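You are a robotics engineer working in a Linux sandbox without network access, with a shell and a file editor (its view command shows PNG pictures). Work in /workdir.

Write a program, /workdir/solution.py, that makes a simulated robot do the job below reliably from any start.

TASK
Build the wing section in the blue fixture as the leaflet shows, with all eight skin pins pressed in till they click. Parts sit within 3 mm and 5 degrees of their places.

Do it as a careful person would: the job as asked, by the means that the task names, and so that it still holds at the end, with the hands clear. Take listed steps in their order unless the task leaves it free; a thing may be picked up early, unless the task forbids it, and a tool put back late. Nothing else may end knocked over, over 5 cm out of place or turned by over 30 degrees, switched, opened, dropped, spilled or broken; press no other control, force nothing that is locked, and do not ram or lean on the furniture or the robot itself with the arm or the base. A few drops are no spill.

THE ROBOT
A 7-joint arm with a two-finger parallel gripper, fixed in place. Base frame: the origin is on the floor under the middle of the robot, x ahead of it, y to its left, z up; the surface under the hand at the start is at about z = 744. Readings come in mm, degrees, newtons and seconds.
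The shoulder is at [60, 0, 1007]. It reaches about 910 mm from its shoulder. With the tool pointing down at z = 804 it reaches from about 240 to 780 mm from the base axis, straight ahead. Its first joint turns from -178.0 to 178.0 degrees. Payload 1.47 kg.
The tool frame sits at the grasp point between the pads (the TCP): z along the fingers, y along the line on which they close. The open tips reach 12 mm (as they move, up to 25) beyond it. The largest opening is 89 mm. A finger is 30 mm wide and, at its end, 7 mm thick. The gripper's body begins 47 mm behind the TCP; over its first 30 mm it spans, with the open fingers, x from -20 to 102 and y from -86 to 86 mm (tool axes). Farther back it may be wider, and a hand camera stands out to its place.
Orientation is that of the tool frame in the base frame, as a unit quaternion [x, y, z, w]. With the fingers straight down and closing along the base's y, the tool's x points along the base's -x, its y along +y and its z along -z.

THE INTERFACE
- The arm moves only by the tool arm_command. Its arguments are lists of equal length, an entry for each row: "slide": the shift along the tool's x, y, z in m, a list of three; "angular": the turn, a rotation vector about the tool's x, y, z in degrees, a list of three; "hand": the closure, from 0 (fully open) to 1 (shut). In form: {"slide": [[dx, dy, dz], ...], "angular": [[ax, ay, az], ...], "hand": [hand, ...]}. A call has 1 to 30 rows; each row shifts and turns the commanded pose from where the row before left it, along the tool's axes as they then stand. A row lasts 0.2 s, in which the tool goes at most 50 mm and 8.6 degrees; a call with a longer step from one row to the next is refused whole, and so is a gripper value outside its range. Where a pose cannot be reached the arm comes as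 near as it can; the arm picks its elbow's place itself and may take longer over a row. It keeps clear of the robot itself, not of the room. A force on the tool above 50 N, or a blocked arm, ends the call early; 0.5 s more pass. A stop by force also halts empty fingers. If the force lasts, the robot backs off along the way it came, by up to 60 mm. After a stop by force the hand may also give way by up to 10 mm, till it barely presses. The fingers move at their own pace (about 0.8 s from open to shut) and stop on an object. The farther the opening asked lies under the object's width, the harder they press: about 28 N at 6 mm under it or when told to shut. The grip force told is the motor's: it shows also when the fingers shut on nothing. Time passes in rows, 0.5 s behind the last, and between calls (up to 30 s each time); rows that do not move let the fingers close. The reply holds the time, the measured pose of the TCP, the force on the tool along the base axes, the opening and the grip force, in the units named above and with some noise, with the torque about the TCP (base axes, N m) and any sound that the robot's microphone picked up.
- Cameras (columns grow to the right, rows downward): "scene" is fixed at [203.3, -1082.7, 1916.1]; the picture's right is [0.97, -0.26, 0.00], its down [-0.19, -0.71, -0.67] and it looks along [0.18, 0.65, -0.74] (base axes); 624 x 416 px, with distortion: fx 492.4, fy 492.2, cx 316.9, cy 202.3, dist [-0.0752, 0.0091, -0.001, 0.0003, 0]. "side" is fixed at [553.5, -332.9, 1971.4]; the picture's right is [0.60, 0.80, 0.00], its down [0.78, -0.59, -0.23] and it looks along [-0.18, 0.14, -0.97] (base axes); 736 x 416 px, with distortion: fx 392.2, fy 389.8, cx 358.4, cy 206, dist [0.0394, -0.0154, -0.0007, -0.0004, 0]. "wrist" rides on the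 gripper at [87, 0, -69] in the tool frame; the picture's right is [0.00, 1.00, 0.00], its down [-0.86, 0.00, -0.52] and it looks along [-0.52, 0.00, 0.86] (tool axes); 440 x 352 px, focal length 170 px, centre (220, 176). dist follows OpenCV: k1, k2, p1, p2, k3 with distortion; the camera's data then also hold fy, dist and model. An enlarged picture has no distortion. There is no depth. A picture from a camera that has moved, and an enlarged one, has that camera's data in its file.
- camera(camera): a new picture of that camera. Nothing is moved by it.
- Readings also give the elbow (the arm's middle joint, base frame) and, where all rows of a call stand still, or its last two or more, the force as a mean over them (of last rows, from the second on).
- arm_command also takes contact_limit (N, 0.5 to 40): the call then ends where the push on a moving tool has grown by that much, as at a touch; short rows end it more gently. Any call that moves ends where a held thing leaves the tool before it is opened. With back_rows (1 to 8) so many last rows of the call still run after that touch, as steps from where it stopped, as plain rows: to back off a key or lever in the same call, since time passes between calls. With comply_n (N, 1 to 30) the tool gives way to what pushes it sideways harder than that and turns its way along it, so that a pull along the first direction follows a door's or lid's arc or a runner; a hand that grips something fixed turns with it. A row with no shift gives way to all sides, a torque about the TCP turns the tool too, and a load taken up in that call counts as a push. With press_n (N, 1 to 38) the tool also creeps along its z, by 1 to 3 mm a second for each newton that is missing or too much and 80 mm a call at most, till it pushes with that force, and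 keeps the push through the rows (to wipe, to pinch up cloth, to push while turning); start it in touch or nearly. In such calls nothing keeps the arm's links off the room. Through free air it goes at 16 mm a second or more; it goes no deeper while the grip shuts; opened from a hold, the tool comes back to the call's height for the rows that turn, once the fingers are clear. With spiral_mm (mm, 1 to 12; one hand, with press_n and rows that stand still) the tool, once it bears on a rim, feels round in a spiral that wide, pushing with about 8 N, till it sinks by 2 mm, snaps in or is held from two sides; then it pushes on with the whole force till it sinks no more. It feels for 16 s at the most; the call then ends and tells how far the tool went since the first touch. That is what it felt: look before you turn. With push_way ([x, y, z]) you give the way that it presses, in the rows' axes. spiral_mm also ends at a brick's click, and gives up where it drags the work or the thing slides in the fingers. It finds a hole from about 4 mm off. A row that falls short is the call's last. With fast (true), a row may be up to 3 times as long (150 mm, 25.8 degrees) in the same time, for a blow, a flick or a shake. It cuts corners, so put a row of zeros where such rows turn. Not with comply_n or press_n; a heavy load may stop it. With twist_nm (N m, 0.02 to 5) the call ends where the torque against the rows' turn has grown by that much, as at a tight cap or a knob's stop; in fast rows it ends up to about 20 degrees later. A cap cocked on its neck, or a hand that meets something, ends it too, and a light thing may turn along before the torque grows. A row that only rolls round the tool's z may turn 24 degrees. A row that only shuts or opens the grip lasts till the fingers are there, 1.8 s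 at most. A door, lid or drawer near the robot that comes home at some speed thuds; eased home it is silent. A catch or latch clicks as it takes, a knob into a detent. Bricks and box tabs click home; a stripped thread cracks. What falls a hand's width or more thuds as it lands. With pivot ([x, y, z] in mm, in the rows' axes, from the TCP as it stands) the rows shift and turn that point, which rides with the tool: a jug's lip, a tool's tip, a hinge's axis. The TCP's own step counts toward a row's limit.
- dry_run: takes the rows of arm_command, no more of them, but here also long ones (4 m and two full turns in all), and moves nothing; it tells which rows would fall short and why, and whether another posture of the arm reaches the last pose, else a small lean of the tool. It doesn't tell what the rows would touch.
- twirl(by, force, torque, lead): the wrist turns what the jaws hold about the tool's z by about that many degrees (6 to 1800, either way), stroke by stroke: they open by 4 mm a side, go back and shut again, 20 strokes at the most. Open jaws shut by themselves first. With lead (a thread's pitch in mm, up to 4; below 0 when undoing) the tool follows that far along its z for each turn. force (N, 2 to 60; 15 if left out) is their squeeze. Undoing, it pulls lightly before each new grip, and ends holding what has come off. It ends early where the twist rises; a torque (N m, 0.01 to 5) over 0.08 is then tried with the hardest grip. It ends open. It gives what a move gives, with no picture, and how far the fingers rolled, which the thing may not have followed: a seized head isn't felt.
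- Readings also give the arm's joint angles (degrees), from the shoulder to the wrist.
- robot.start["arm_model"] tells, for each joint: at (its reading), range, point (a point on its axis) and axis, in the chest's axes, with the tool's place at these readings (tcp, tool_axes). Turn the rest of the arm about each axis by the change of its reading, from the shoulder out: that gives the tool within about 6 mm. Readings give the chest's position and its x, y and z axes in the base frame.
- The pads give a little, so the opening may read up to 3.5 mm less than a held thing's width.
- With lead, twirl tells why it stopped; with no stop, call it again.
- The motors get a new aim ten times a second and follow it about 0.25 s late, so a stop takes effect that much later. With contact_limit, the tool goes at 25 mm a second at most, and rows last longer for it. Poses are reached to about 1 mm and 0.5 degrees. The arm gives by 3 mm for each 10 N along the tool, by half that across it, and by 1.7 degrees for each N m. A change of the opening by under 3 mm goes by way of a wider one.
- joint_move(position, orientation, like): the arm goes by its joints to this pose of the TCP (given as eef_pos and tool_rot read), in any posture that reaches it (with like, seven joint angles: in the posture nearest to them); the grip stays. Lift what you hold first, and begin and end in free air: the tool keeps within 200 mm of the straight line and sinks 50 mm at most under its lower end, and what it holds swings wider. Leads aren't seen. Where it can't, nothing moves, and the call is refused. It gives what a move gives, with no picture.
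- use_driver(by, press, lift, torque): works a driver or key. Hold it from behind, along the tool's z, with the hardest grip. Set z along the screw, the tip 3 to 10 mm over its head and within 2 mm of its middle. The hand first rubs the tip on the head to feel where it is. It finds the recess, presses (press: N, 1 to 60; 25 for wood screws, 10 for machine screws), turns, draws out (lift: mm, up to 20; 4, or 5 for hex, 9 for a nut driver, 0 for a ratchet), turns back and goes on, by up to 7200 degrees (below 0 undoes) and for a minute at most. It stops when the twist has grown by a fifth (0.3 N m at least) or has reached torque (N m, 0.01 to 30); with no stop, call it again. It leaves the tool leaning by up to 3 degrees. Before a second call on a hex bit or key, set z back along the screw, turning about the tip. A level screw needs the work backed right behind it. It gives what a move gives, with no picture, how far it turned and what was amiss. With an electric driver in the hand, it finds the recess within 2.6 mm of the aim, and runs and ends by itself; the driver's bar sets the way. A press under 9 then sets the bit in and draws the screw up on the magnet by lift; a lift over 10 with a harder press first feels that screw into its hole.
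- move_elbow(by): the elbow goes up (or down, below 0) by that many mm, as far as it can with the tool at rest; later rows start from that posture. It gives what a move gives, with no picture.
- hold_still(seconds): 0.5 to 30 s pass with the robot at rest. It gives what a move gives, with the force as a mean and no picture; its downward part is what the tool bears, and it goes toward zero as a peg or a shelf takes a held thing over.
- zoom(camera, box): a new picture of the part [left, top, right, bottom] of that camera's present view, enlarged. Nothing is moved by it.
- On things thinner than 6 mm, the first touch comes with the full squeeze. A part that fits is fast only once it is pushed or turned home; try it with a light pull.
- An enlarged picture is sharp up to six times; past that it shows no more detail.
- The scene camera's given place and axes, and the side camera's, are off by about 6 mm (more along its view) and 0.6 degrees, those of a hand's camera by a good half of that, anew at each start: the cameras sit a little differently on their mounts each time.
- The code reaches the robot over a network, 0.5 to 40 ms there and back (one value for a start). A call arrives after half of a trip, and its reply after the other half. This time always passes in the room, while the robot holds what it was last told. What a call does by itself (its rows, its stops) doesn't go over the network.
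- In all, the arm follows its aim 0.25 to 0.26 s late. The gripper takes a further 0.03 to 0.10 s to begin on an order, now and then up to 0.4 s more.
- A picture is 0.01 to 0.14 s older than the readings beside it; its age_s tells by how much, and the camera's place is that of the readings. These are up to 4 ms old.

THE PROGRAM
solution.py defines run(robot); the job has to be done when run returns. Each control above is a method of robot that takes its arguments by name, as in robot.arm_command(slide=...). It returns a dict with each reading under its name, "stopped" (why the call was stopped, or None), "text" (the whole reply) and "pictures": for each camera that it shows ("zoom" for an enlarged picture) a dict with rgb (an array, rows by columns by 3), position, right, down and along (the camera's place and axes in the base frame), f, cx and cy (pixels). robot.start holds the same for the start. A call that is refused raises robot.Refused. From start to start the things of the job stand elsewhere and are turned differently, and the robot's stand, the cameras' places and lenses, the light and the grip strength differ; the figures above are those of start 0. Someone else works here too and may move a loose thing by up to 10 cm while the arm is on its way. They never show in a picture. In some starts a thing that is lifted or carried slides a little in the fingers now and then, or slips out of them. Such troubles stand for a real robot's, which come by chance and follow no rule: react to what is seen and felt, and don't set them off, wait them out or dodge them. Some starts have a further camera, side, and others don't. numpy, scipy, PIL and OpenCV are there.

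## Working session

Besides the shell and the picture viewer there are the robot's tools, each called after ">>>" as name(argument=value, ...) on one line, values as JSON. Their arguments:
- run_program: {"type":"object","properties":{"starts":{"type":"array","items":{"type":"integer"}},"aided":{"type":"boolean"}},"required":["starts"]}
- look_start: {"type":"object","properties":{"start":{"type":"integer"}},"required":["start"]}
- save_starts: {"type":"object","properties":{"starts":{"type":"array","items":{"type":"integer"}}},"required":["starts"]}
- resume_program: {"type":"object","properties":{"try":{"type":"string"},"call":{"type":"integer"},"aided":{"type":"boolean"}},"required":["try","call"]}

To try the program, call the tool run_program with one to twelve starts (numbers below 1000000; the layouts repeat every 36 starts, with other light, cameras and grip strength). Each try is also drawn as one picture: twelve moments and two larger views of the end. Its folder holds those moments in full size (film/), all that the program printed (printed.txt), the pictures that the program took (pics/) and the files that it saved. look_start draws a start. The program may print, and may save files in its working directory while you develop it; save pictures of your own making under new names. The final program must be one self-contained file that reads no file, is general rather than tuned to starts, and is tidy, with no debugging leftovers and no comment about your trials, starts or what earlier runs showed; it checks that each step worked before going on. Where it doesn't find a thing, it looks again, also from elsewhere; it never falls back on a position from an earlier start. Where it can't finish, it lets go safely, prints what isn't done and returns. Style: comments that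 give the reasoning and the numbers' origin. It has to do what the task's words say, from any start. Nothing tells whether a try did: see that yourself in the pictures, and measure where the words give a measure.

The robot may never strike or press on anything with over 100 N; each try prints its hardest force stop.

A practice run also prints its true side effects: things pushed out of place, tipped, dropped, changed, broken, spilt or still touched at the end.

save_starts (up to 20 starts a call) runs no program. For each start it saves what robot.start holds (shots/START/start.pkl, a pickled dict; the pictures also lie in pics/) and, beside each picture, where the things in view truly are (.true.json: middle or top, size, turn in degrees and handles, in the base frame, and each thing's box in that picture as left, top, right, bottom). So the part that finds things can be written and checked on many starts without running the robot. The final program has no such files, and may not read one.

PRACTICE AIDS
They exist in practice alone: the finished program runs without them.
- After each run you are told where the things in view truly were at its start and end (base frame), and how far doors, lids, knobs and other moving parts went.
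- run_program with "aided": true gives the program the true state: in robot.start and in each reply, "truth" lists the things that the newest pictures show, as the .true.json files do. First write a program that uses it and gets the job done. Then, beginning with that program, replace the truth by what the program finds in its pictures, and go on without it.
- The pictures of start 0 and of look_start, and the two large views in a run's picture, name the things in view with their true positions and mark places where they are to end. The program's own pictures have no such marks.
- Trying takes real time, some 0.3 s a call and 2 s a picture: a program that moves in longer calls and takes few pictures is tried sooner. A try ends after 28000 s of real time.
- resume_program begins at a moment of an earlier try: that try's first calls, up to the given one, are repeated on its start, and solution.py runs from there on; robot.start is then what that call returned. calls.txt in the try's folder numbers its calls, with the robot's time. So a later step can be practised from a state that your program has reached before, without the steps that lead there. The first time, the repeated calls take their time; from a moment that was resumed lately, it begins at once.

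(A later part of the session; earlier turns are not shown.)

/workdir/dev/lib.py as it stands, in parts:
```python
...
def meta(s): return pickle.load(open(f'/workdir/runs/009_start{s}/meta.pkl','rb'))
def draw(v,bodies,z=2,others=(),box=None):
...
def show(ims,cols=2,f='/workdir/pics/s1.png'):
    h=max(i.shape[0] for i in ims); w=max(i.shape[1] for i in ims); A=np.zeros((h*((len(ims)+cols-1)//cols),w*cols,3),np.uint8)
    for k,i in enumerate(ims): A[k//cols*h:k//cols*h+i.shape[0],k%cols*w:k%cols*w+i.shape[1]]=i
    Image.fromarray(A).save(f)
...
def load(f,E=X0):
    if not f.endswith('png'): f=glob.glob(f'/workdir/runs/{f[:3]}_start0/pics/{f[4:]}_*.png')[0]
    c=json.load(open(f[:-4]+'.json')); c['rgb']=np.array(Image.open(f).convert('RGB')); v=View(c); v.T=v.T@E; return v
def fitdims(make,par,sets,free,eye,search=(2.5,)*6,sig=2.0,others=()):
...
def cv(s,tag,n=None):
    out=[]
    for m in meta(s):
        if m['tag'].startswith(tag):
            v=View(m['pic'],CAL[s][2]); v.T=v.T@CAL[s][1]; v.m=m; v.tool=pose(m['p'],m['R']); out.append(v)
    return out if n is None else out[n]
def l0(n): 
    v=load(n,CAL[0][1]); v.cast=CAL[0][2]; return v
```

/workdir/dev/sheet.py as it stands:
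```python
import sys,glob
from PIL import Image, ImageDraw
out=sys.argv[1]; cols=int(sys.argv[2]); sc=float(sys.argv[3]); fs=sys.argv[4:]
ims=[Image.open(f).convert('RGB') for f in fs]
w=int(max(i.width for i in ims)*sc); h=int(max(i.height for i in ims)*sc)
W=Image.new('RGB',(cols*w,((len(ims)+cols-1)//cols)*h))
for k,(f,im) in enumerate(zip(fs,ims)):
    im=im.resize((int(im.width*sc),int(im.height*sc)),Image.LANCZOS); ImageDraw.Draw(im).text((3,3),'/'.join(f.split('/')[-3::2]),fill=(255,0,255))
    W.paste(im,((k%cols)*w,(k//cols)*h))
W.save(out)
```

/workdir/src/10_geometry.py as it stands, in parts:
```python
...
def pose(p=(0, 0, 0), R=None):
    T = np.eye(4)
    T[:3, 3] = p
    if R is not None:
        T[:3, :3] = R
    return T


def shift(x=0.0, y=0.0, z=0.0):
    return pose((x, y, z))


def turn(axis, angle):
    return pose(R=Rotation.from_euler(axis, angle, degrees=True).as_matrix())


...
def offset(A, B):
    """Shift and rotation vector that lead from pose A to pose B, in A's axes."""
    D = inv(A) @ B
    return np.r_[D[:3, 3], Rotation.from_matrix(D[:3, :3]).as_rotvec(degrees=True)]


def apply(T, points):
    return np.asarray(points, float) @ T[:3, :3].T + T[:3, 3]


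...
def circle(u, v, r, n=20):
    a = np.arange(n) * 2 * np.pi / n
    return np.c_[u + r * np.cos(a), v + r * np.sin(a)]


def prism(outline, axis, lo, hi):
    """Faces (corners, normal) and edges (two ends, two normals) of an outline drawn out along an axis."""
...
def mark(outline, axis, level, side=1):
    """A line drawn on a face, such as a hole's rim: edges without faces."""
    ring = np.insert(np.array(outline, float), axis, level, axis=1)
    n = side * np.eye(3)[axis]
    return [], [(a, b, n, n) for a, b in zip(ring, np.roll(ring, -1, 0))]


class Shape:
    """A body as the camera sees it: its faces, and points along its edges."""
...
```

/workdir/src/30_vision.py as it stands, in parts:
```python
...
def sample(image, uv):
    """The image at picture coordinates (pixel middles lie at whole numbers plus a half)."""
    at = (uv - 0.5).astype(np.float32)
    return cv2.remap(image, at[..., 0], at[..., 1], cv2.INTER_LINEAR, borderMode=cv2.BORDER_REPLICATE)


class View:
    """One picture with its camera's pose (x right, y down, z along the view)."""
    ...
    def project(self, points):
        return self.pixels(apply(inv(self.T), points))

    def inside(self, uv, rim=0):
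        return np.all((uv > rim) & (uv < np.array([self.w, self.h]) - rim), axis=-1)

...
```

View /workdir/pics/s1.png

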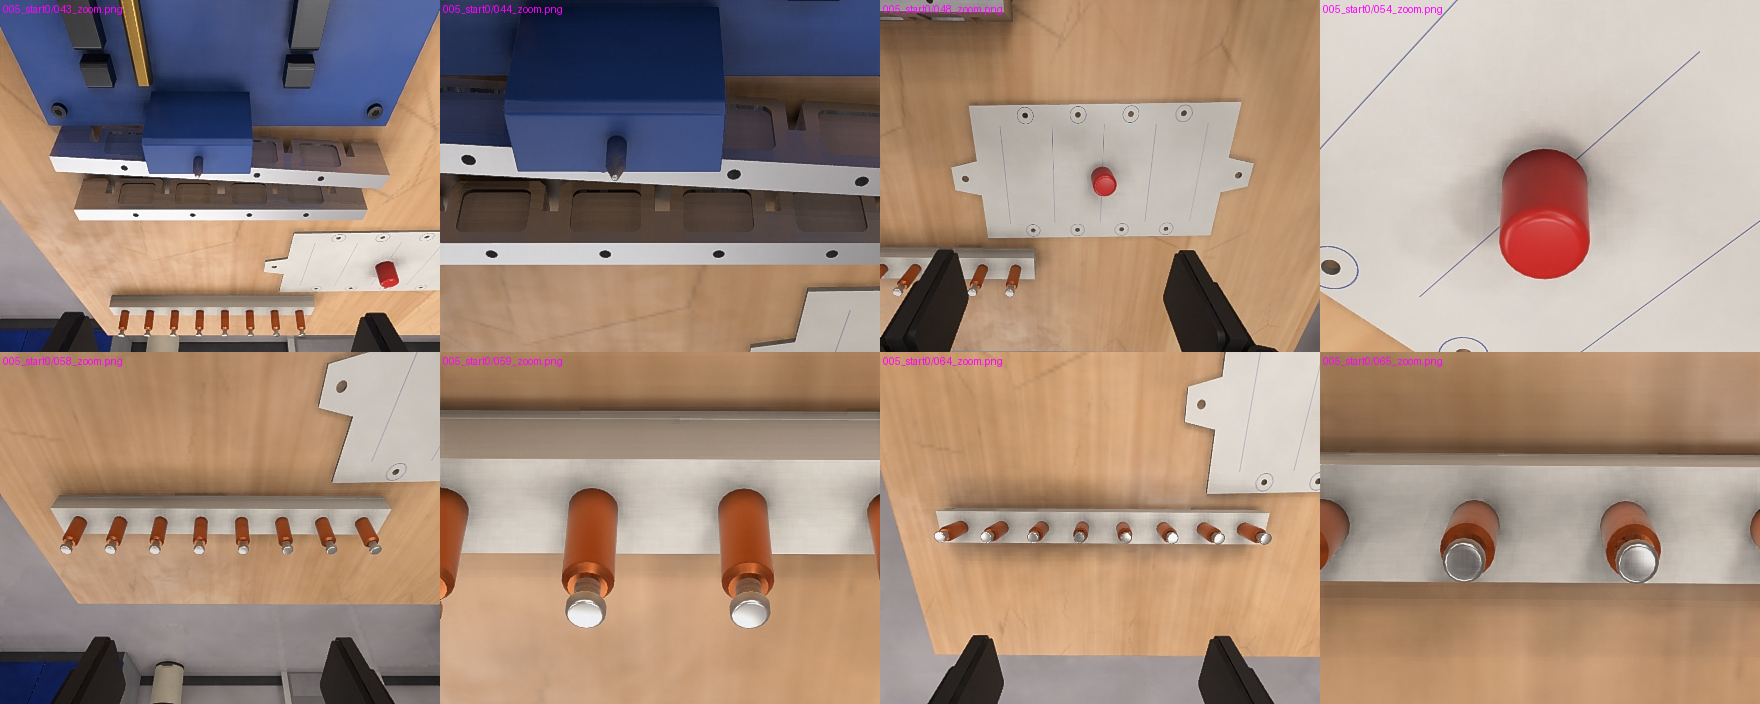

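```bash
cd /workdir && cat > dev/f6.py <<'E'
exec(open('dev/lib.py').read())
ims=[]
def tr(t,z):
    T=pose(t['centre'])@turn('z',t['yaw']); T[2,3]=z; return T
def nearest(v,name,P=None):
    return min([t for t in v.m['truth'] if t['name']==name],key=lambda t:norm(t['centre'][:2]-v.tool[:2,3]))
FX=lambda s:[(FIXTURE,CAL[s][0])]
# spar
def spar(l,w,h,r): return Shape([("grey",box(-l,l,-w,w,0,h))]+[("grey",mark(circle(x,0,r,8),2,h)) for x in HOLES],3)
sets=[]
for s in (1,2,4,7,13):
    v=cv(s,'hover wing spar'); 
    if not v: continue
    t=nearest(v[0],'wing spar'); print(t); T=tr(t,739.5); V=v+cv(s,'survey')[:1]+cv(s,'calib')
    T,sh,_=fit(spar(122,7,36,2.5),T,V,(3,3,0,0,0,2),FX(s),search=(2.5,2.5)); print(offset(tr(t,739.5),T),sh); sets.append([T,v])
sets.append([fit(spar(122,7,36,2.5),shift(413,-314,739.3)@turn('z',1),[l0('005/038')],(3,3,0,0,0,2),FX(0),search=(5,2.5,2.5))[0],[l0('005/038'),l0('005/043'),l0('005/044')]])
p,S,_=fitdims(spar,dict(l=122,w=7,h=36,r=2.5),sets,(2,2,0.01,0,0,2),np.zeros(6))
ims.append(draw(sets[0][1][0],[(S,sets[0][0])],z=2,box=(110,0,330,352)))
def skin(l,w,a,b,e,t,hr,dr,kr,kh):
    o=[(l,-w),(l,-a),(e,-b),(e,b),(l,a),(l,w)]; o+=[(-x,-y) for x,y in o]
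    return Shape([("white",prism(o,2,0,t)),("red",prism(circle(0,0,kr),2,t,kh))]+[("white",mark(circle(x,y,hr,8),2,t)) for x in HOLES for y in (-60,60)]+[("white",mark(circle(x,0,dr,10),2,t)) for x in (-136,136)],4)
par=dict(l=122,w=69,a=18,b=12,e=148,t=2,hr=2.5,dr=3.5,kr=11,kh=28); sets=[]
for s in (1,2,4,7,8,13):
    v=cv(s,'hover skin panel'); 
    if not v: continue
    t=nearest(v[0],'skin panel'); T=tr(t,739.5)
    T,sh,_=fit(skin(**par),T,v,(3,3,0,0,0,2),search=(6,2.5,2.5)); print(offset(tr(t,739.5),T),sh); sets.append([T,v])
V=[l0('005/'+n) for n in ('048','053','054','058','064')]
sets.append([fit(skin(**par),shift(615,-452,739.3),V[:2],(3,3,0,0,0,5),search=(12,6,2.5,2.5))[0],V])
p,S,_=fitdims(skin,par,sets,(2,2,0.3,0,0,2),np.zeros(6)); print([T[2,3].round(1) for T,_ in sets])
ims.append(draw(sets[0][1][0],[(S,sets[0][0])],z=2,box=(110,0,330,352)))
def pins(l,w,h,r,b,hr,h0,h1,pitch):
    P=[("white",box(-l,l,-w,w,0,h))]
    for i in range(8):
        x=(i-3.5)*pitch; P+=[("orange",prism(circle(x,0,r),2,h,b)),("grey",prism(circle(x,0,hr),2,h0,h1))]
    return Shape(P,3)
par=dict(l=144,w=12,h=18,r=6,b=46,hr=4.5,h0=53,h1=56,pitch=36)
V=[l0('005/'+n) for n in ('058','059','064','065','043')]
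T=fit(pins(**par),shift(400,-552,739.3),V[:4:2],(3,3,0,0,0,5),search=(6,2.5,2.5))[0]; sets=[[T,V]]
p,S,_=fitdims(pins,par,sets,(2,2,0.01,0,0,2),np.zeros(6),search=(2.5,)*10); print(sets[0][0][:3,3])
ims.append(draw(V[1],[(S,sets[0][0])],z=2,box=(110,0,330,352)))
def rack(x0,x1,w,h,cx0,cx1,cw,ch,sw,c,d,e):
    P=[("white",box(x0,x1,-w,w,0,h))]; ys=[-68,-34,0,34,68]
    for x in (cx0,cx1):
        for a,b in zip([-e]+[y+sw for y in ys],[y-sw for y in ys]+[e]):
            P.append(("white",prism([(a,h),(b,h),(b,ch-d),(b-c,ch),(a+c,ch),(a,ch-d)],0,x-cw,x+cw)))
    return Shape(P,4)
par=dict(x0=-80,x1=104,w=85,h=8,cx0=-60,cx1=86,cw=8,ch=24,sw=3.7,c=1.5,d=3,e=82); sets=[]
for s in (1,2,7,8,13):
    V=cv(s,'hover wing rib')[-2:]+cv(s,'hover stringer'); T=CAL[s][0]@shift(-9.8,265.2,-12); sets.append([T,V])
p,S,_=fitdims(rack,par,sets,(.3,.3,0.01,0,0,.1),np.zeros(6),search=(2.5,)*14,sig=5)
ims.append(draw(sets[0][1][1],[(S,sets[0][0])],z=2,box=(160,0,380,352)))
show(ims,4)
E
python3 dev/f6.py | sed 's/np.float64//g'
```

```text
{'name': 'wing spar', 'centre': [512.0, 272.0, 758.0], 'size': [244.0, 14.0, 36.0], 'yaw': 52.0, 'tilt': 0, 'foot_top_z': [740.0, 776.0]}
[-0.73  0.88  0.   -0.    0.    0.04] 0.8511480601741884
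{'name': 'wing spar', 'centre': [434.0, -170.0, 758.0], 'size': [244.0, 14.0, 36.0], 'yaw': 2.0, 'tilt': 0, 'foot_top_z': [740.0, 776.0]}
[-0.39  0.87 -0.   -0.   -0.    0.04] 0.8033149171270718
{'name': 'wing spar', 'centre': [484.0, 235.0, 758.0], 'size': [244.0, 14.0, 36.0], 'yaw': 38.0, 'tilt': 0, 'foot_top_z': [740.0, 776.0]}
[-0.43 -0.8   0.   -0.    0.    0.14] 0.7422459893048128
{'name': 'wing spar', 'centre': [453.0, -177.0, 758.0], 'size': [244.0, 14.0, 36.0], 'yaw': 0.0, 'tilt': 0, 'foot_top_z': [740.0, 776.0]}
[-1.13 -0.02 -0.   -0.    0.    0.04] 0.7381516587677726
{'name': 'wing spar', 'centre': [500.0, -129.0, 758.0], 'size': [244.0, 14.0, 36.0], 'yaw': 0.0, 'tilt': 0, 'foot_top_z': [740.0, 776.0]}
[ 0.29 -0.89  0.    0.    0.   -0.  ] 0.8050541516245487
{'l': (122.11, 0.03), 'w': (7.13, 0.01), 'h': (35.97, 0.02), 'r': (2.46, 0.02)} med 0.164 in 0.98
[-0.15  0.88  0.    0.    0.    0.31] 0.7306501547987616
[-0.22  0.88  0.    0.   -0.    0.53] 0.7630769230769231
[-0.18 -1.29  0.    0.   -0.   -0.49] 0.743202416918429
[ 0.69  0.38  0.    0.    0.   -0.05] 0.7771084337349398
[-1.08  0.2   0.   -0.    0.    0.4 ] 0.8674698795180723
[-0.26 -0.6   0.    0.    0.    0.39] 0.8328267477203647
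{'l': (122.03, 0.02), 'w': (69.02, 0.01), 'a': (18.02, 0.03), 'b': (11.98, 0.04), 'e': (148.03, 0.04), 't': (1.45, 0.08), 'hr': (2.59, 0.01), 'dr': (3.47, 0.02), 'kr': (10.89, 0.01), 'kh': (25.18, 0.09)} med 0.146 in 0.97
[(741.4), (741.2), (741.4), (741.2), (740.4), (741.2), (740.8)]
{'l': (146.0, 0.06), 'w': (11.32, 0.02), 'h': (20.13, 0.04), 'r': (5.9, 0.01), 'b': (46.18, 0.03), 'hr': (4.12, 0.01), 'h0': (53.9, 0.04), 'h1': (56.65, 0.03), 'pitch': (35.96, 0.01)} med 0.432 in 0.74
[ 400.68 -551.9   739.28]
{'x0': (-79.44, 0.14), 'x1': (102.82, 0.14), 'w': (83.79, 0.01), 'h': (8.08, 0.03), 'cx0': (-60.04, 0.14), 'cx1': (85.25, 0.14), 'cw': (8.03, 0.01), 'ch': (22.44, 0.03), 'sw': (3.51, 0.01), 'c': (1.38, 0.02), 'd': (2.19, 0.03), 'e': (84.0, 0.02)} med 0.364 in 0.8
```

View /workdir/pics/s1.png

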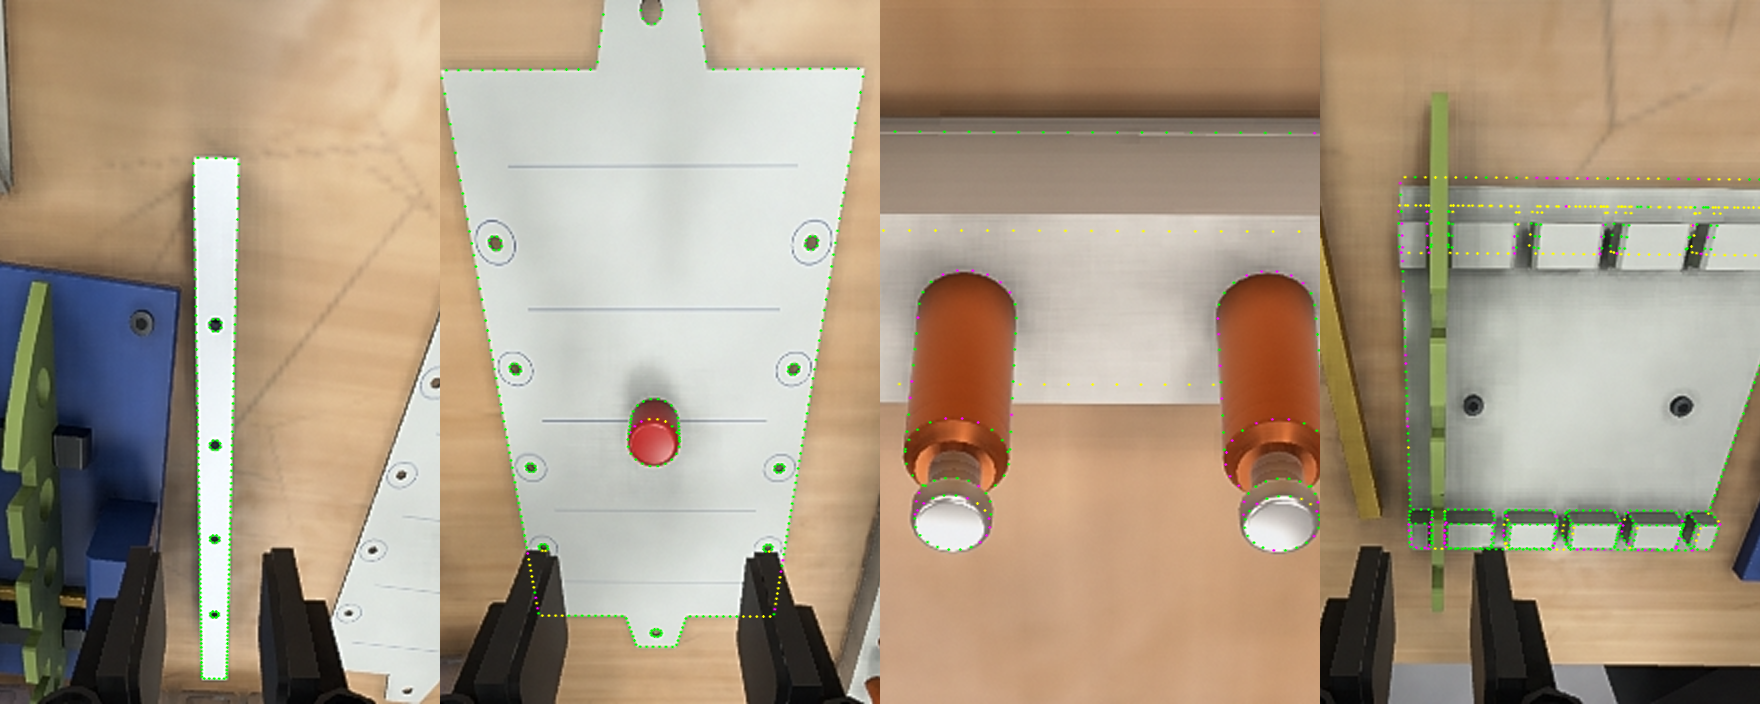

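```bash
cd /workdir && python3 - <<'E'
s=open('dev/f6.py').read()
a=s.index('# spar'); b=s.index('def pins')
s=s[:a]+s[b:]
s=s.replace("dict(l=144,w=12,h=18,r=6,b=46,hr=4.5,h0=53,h1=56,pitch=36)","dict(l=146,w=14,h=19,r=6,b=46,hr=4.5,h0=53,h1=56,pitch=36)").replace("x0=-80,x1=104,w=85,h=8,cx0=-60,cx1=86,cw=8,ch=24","x0=-80,x1=100,w=84,h=8,cx0=-60,cx1=80,cw=8,ch=22").replace("e=82","e=84")
s=s.replace("show(ims,4)","v=cv(1,'held skin pin',0); ims.append(cv2.resize(np.clip(255*(v.rgb/255)**.6,0,255).astype(np.uint8),None,fx=2,fy=2)[:,220:660]);v=l0('006/015');ims.append(cv2.resize(np.clip(255*(v.rgb/255)**.6,0,255).astype(np.uint8),None,fx=2,fy=2)[:,220:660]); show(ims,4)")
open('dev/f7.py','w').write(s)
E
python3 dev/f7.py | sed 's/np.float64//g'
```

```text
{'l': (145.71, 0.05), 'w': (13.94, 0.01), 'h': (20.3, 0.02), 'r': (5.91, 0.01), 'b': (46.16, 0.03), 'hr': (4.09, 0.01), 'h0': (53.83, 0.04), 'h1': (56.63, 0.02), 'pitch': (35.95, 0.01)} med 0.31 in 0.83
[ 400.67 -551.87  739.32]
{'x0': (-79.53, 0.14), 'x1': (99.75, 0.13), 'w': (83.82, 0.01), 'h': (7.95, 0.02), 'cx0': (-60.02, 0.14), 'cx1': (79.9, 0.13), 'cw': (7.86, 0.01), 'ch': (22.41, 0.02), 'sw': (3.5, 0.01), 'c': (1.43, 0.01), 'd': (2.3, 0.03), 'e': (84.05, 0.02)} med 0.33 in 0.84
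```

View /workdir/pics/s1.png

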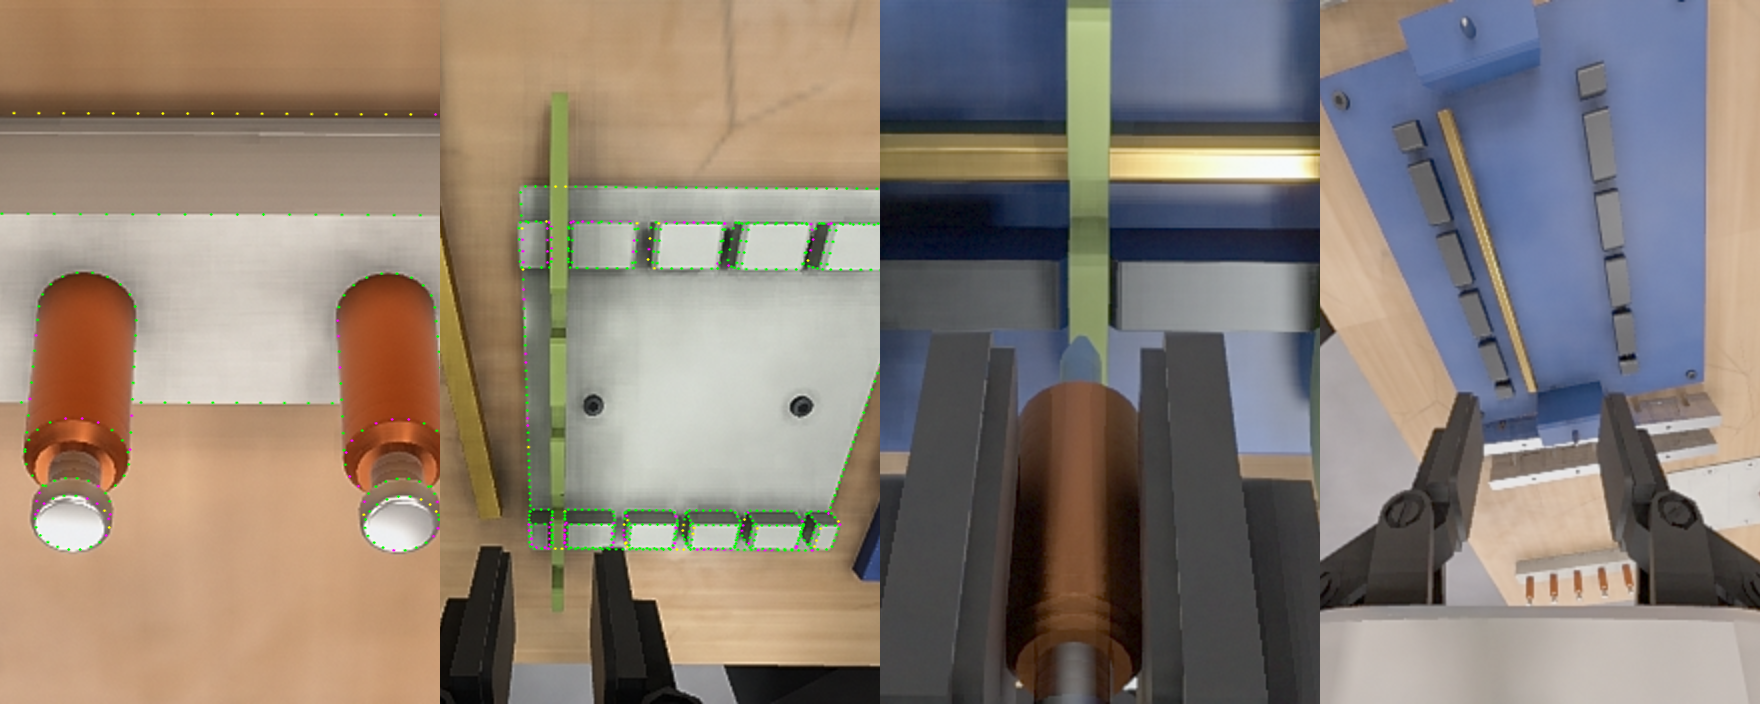

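```bash
cd /workdir && cat > dev/f8.py <<'E'
exec(open('dev/lib.py').read())
# nominal mount by pooled least squares
A=[];b=[];Rs=[];S=(1,2,4,7,8,13)
for i,s in enumerate(S):
    for m in meta(s):
        r=np.zeros((3,3+3*len(S))); r[:,:3]=m['R']; r[:,3+3*i:6+3*i]=np.eye(3); A.append(r); b.append(m['pic']['position']-m['p'])
        Rs.append(m['R'].T@View(m['pic'],np.zeros(2)).T[:3,:3])
A=np.vstack(A); b=np.concatenate(b); x=np.linalg.lstsq(A,b,rcond=None)[0]; print(x[:3],x[3:].reshape(-1,3),np.std(A@x-b))
Rm=Rotation.from_matrix(Rs).mean(); print(Rm.as_matrix(),Rm.as_euler('YZX',degrees=True)); MT=pose(x[:3],Rm.as_matrix())
def hand(g):
  def make(w,tip,t,w2,z2,t2,gg,z3):
    P=[]
    for s in (-1,1):
        P+=[("grey",box(-w,w,s*(g/2+gg),s*(g/2+t),z3,tip)),("grey",box(-w2,w2,s*(g/2+t),s*(g/2+t2),z3,z2))]
    return Shape(P,2)
  return make
par=dict(w=16,tip=25,t=7,w2=14,z2=12,t2=13.5,gg=0,z3=-35)
ims=[]
for tag,g in (('held skin pin',11.5),('hover wing rib',20),('hover skin panel',45)):
  sets=[]
  for s in (1,2,7,8,13):
    V=cv(s,tag)[:1]
    for v in V:
        v.T=MT@CAL[s][1]; v.rgb=255*(v.rgb/255)**.5; v.smooth=cv2.GaussianBlur(v.rgb,(0,0),.6)*2; print(v.m['gap'],end=' ')
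    if V: sets.append([np.eye(4),V])
  p,S,_=fitdims(hand(g),par,sets,(.01,.3,.01,0,0,0),np.zeros(6),search=(2.5,)*10,sig=2); print([T[1,3].round(2) for T,_ in sets])
  ims.append(draw(sets[0][1][0],[(S,sets[0][0])],z=3,box=(120,152,320,352)))
show(ims,3)
E
python3 dev/f8.py | sed 's/np.float64//g'
```

```text
[ 86.75  -0.04 -69.49] [[-0.92  0.26 -0.64]
 [-0.78  0.5  -0.61]
 [ 0.29 -0.75 -0.47]
 [-0.73 -0.67 -0.64]
 [-1.1   0.21 -0.8 ]
 [ 0.14 -0.78 -0.58]] 0.1969588820893563
[[-0.   -0.86 -0.52]
 [ 1.   -0.    0.  ]
 [-0.   -0.52  0.86]] [ 144.06   89.97 -175.19]
11.9 12.1 11.8 11.6 11.8 {'w': (8.12, 0.07), 'tip': (33.66, 0.1), 't': (8.0, 0.01), 'w2': (8.21, 0.08), 'z2': (17.21, 0.13), 't2': (14.91, 0.03), 'gg': (0.19, 0.01), 'z3': (-35.0, 2.0)} med 0.435 in 0.75
[(-0.33), (-0.12), (-0.39), (0.23), (-0.09)]
20.2 20.1 19.8 20.2 20.2 {'w': (14.41, 0.08), 'tip': (24.05, 0.11), 't': (7.5, 0.02), 'w2': (14.51, 0.1), 'z2': (12.11, 0.16), 't2': (12.12, 0.04), 'gg': (0.24, 0.01), 'z3': (-35.0, 2.0)} med 0.302 in 0.85
[(-0.13), (0.15), (-0.24), (0.33), (0.2)]
44.6 44.8 45.0 44.9 44.6 {'w': (14.6, 0.04), 'tip': (22.16, 0.06), 't': (7.59, 0.02), 'w2': (14.75, 0.06), 'z2': (9.78, 0.11), 't2': (13.0, 0.05), 'gg': (0.14, 0.01), 'z3': (-35.0, 2.0)} med 0.272 in 0.9
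[(-0.12), (0.14), (-0.22), (0.3), (0.18)]
```

View /workdir/pics/s1.png

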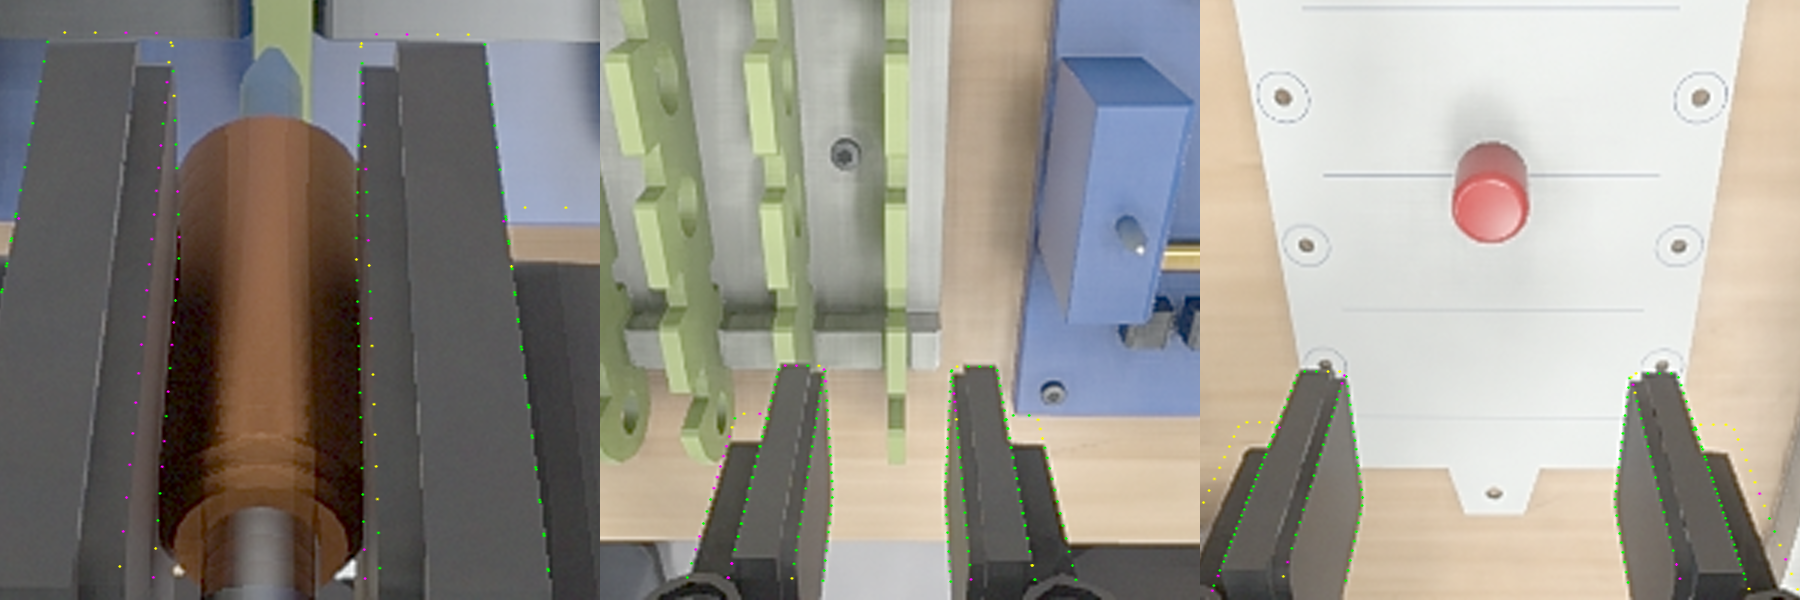

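```bash
cd /workdir && cat >> dev/lib.py <<'E'
def layout(s):
    th=[]
    for c in ('scene','side','wrist'):
        try: th+=json.load(open(f'/workdir/shots/{s}/pics/000_{c}.true.json'))['things']
        except Exception: pass
    U={(t['name'],)+tuple(t['centre']):t for t in th}; th=list(U.values())
    ribs=[t for t in th if t['name']=='wing rib']; yaw=ribs[0]['yaw']+90
    T=pose(np.mean([t['centre'] for t in ribs],0))@turn('z',yaw)@shift(-1,-265.5,0); T[2,3]=752
    return T,yaw,th
E
cat > dev/l2.py <<'E'
exec(open('dev/lib.py').read())
for s in range(20):
    T,yaw,th=layout(s); o=f'{s} W{T[:2,3].round().astype(int)} {yaw:.0f} '
    for n in ('stringer','wing spar','skin panel'):
        o+=n[-6:]+''.join(' (%.0f,%.0f,%.0f r%.0f)'%(*apply(inv(T),t['centre'])[:2],(t['yaw']-yaw+90)%180-90,np.hypot(t['centre'][0]-60,t['centre'][1])) for t in th if t['name']==n)+' '
    P=[t['centre'] for t in th if t['name']=='skin pin']; Q=apply(inv(T),P); o+='pins %.0f..%.0f,%.0f r%.0f'%(Q[:,0].min(),Q[:,0].max(),Q[:,1].mean(),max(np.hypot(p[0]-60,p[1]) for p in P))
    print(o)
E
python3 dev/l2.py; python3 dev/sheet.py pics/s1.png 3 0.8 $(for s in 3 5 8 9 12 17; do ls shots/$s/pics/000_scene.png; done)
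```

```text
0 W[401 -96] 0 ringer (-52,382,4 r407) (115,486,27 r601) g spar (15,-172,-4 r445) (12,-218,0 r472)  panel (214,-356,1 r716) pins -127..53,-456 r678
1 W[352 358] 45 ringer (54,386,7 r671) (28,470,2 r710) g spar (53,-174,7 r528) (-139,-119,-85 r328)  panel (33,-328,-1 r567) pins -127..52,-456 r655
2 W[451  54] 0 ringer (18,492,-18 r683) (84,392,-8 r652) g spar (-55,-174,-4 r356) (-17,-224,2 r411)  panel (-11,-332,-1 r471) pins -127..53,-456 r599
3 W[401   4] 0 ringer (-25,478,-11 r577) (123,382,0 r604) g spar (40,-200,0 r428) (-1,-234,0 r410)  panel (91,-350,6 r553) pins -127..53,-456 r600
4 W[352 429] 45 ringer (-24,476,6 r751) (-41,404,-13 r685) g spar (27,-175,-3 r542) (-43,-230,-7 r485)  panel (-31,-351,2 r542) pins -128..52,-457 r667
5 W[551  54] 0 ringer (-3,366,2 r645) (137,452,-4 r807) g spar (19,-196,0 r529) (-57,-246,6 r474)  panel (-28,-358,-1 r554) pins -127..53,-456 r676
6 W[501  54] 0 ringer (89,376,-1 r682) (12,494,-21 r711) g spar (-53,-180,7 r408) (156,-100,88 r599)  panel (-5,-342,2 r523) pins -127..53,-456 r637
7 W[451  54] 0 ringer (-8,412,0 r603) (-44,490,8 r646) g spar (-29,-182,7 r384) (2,-232,0 r431)  panel (130,-332,3 r590) pins -127..53,-456 r599
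8 W[401 -46] 0 ringer (176,378,-3 r614) (-10,490,13 r555) g spar (43,-180,-4 r445) (318,-422,-88 r808)  panel (-12,-308,-5 r483) pins -127..53,-456 r638
9 W[451  54] 0 ringer (3,484,2 r668) (14,412,-15 r618) g spar (12,-170,3 r419) (53,-220,-1 r474)  panel (31,-346,5 r513) pins -127..53,-456 r599
10 W[451 104] 0 ringer (36,416,3 r674) (25,530,6 r759) g spar (-28,-200,1 r375) (149,-90,89 r540)  panel (-29,-346,-1 r435) pins -127..53,-456 r567
11 W[422 287] 45 ringer (-13,465,0 r606) (105,416,7 r670) g spar (25,-175,6 r535) (-37,-230,-2 r508)  panel (1,-341,-4 r606) pins -127..52,-457 r722
12 W[352 358] 45 ringer (19,388,5 r646) (-33,472,-17 r671) g spar (29,-177,-8 r505) (-33,-228,-2 r463)  panel (29,-361,2 r580) pins -127..52,-456 r655
13 W[501 104] 0 ringer (-15,380,0 r645) (-63,460,-26 r680) g spar (59,-178,12 r505) (-1,-234,0 r459)  panel (21,-344,4 r520) pins -127..53,-456 r607
14 W[422 357] 45 ringer (-25,387,4 r617) (23,462,18 r702) g spar (-22,-167,-6 r515) (33,-219,-2 r585)  panel (10,-346,7 r625) pins -127..53,-457 r726
15 W[451   4] 0 ringer (44,408,17 r599) (26,512,21 r663) g spar (-19,-182,-1 r412) (29,-244,-6 r483)  panel (-12,-362,0 r521) pins -127..53,-456 r634
16 W[451 -96] 0 ringer (68,398,-10 r550) (10,496,-21 r566) g spar (-49,-178,-10 r438) (-57,-236,3 r470)  panel (32,-346,4 r611) pins -127..53,-456 r708
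17 W[458 323] 45 ringer (28,514,-11 r708) (29,391,-12 r636) g spar (12,-195,-2 r577) (-2,-234,0 r583)  panel (22,-336,-4 r659) pins -128..52,-456 r758
18 W[401   4] 0 ringer (45,398,-4 r557) (103,474,-19 r652) g spar (-33,-176,7 r352) (17,-244,0 r431)  panel (3,-356,-3 r491) pins -127..53,-456 r600
19 W[451  54] 0 ringer (55,370,0 r616) (11,470,-7 r661) g spar (58,-168,3 r463) (21,-220,-3 r444)  panel (-19,-344,-5 r471) pins -127..53,-456 r599
```

View /workdir/pics/s1.png

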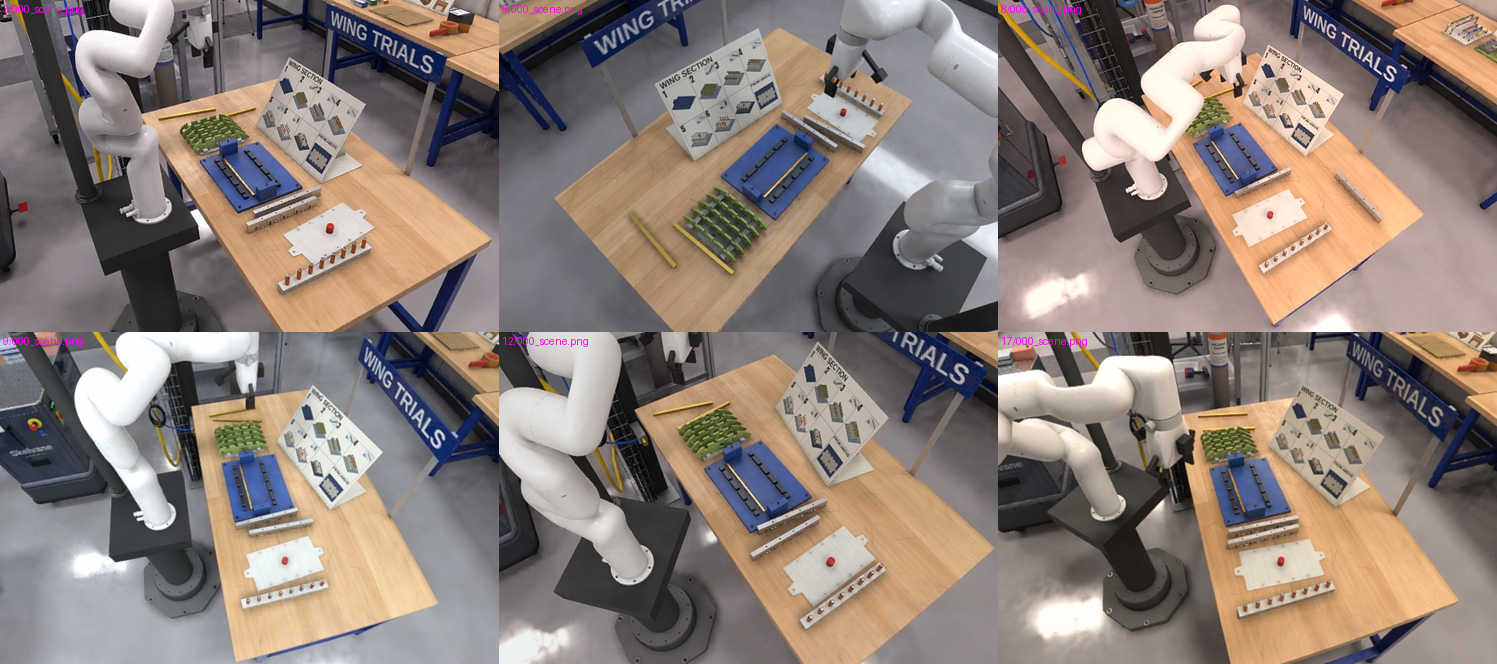

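```bash
cd /workdir && cat >> dev/lib.py <<'E'
def ortho(v,T,xr,yr,z=0,s=1.,grid=50):
    x=np.arange(xr[1],xr[0],-1/s); y=np.arange(yr[1],yr[0],-1/s)
    P=np.stack(np.broadcast_arrays(x[:,None],y[None],z),-1); uv=v.project(apply(T,P)); im=(sample(v.rgb,uv)*v.inside(uv)[...,None]).astype(np.uint8)
    if grid:
        for a in np.arange(np.ceil(xr[0]/grid)*grid,xr[1],grid): r=int((xr[1]-a)*s); im[r:r+1,::3]=(255,0,255); cv2.putText(im,'%d'%a,(1,r),0,.35,(255,255,0))
        for a in np.arange(np.ceil(yr[0]/grid)*grid,yr[1],grid): r=int((yr[1]-a)*s); im[::3,r:r+1]=(255,0,255); cv2.putText(im,'%d'%a,(r,10),0,.35,(255,255,0))
    return im
E
cat > dev/l3.py <<'E'
exec(open('dev/lib.py').read())
ims=[]
for s in (1,8,13):
    for v in cv(s,'survey'): ims.append(ortho(v,CAL[s][0],(-220,480),(-650,650),-12,0.6,100))
show(ims,2)
E
python3 dev/l3.py
```

```text
(no output)
```

View /workdir/pics/s1.png

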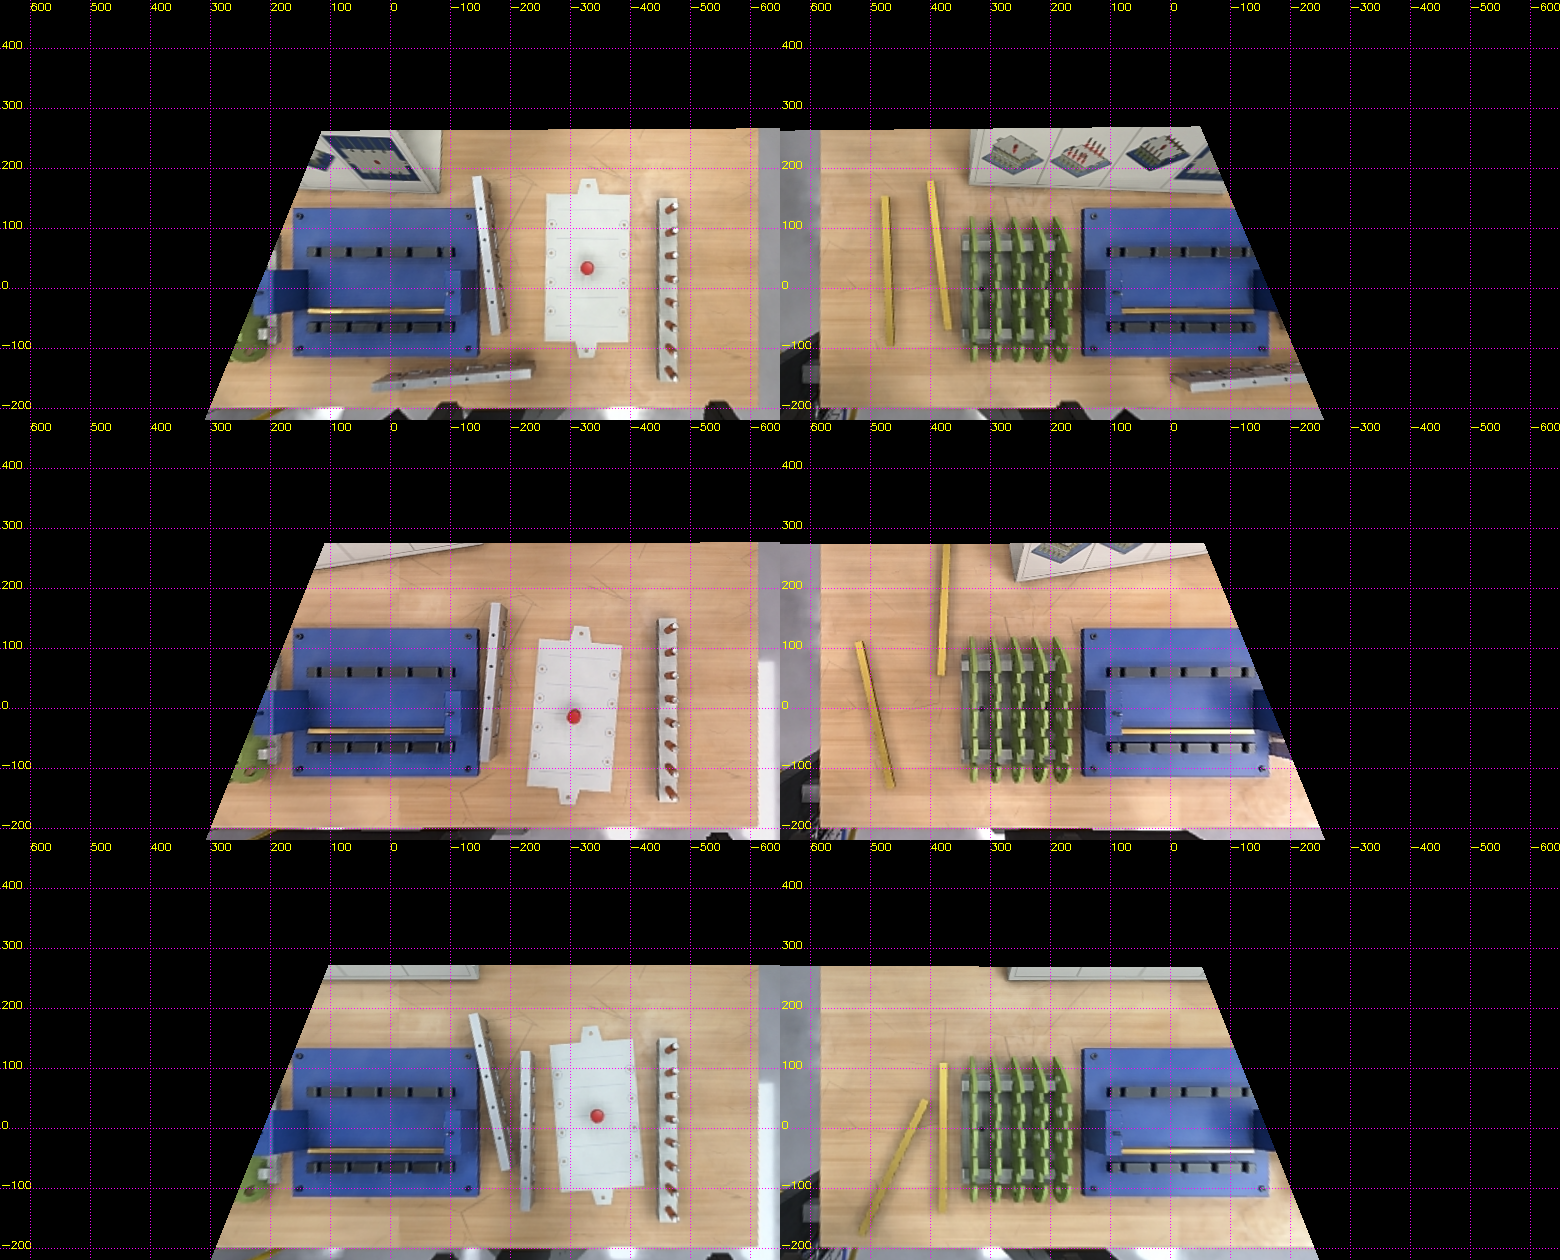

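```bash
cd /workdir && cat > dev/l4.py <<'E'
exec(open('dev/lib.py').read())
def st(w,l,lean,t):
    a=np.radians(lean); d=np.array([np.sin(a),np.cos(a)]); n=np.array([np.cos(a),-np.sin(a)])*t; o=np.array([0,5.])
    return Shape([("white",prism([o,o+l*d,o+l*d+n,o+n],1,-w,w))],6)
ims=[]
for s,T0 in ((1,shift(165,128,-12)@turn('z',2)),(13,shift(246,62,-12)),(8,shift(245,55,-12)@turn('z',9))):
    P=pickle.load(open(f'shots/{s}/start.pkl','rb'))['pictures']; V=[View(P[c]) for c in ('scene','side')]; best=[]
    for lean in (15,20,25,30,35):
        S=st(210,297,lean,4); T,sh,_=fit(S,CAL[s][0]@T0,V,(8,8,4,0,3,2),search=(8,5,2.5)); best.append((round(sh,2),lean,offset(CAL[s][0]@T0,T).round(1),T))
    b=max(best,key=lambda b:b[0]); print([x[:2] for x in best],b[2])
    ims.append(draw(V[0],[(st(210,297,b[1],4),b[3])],z=1))
    if s==13: 
        ims.append(ortho(V[1],CAL[s][0],(-300,800),(-750,750),-12,0.38,100))
show(ims,2)
E
python3 dev/l4.py
```

```text
[(np.float64(0.68), 15), (np.float64(0.69), 20), (np.float64(0.71), 25), (np.float64(0.69), 30), (np.float64(0.68), 35)] [-1.1 -3.1  2.4  0.1  4.5 -3.3]
[(np.float64(0.61), 15), (np.float64(0.63), 20), (np.float64(0.64), 25), (np.float64(0.65), 30), (np.float64(0.66), 35)] [  6.2  -0.6 -12.8   0.   -7.7  -0. ]
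[(np.float64(0.49), 15), (np.float64(0.51), 20), (np.float64(0.55), 25), (np.float64(0.67), 30), (np.float64(0.7), 35)] [-6.8  0.1 -4.7  0.  -3.7 -0.5]
```

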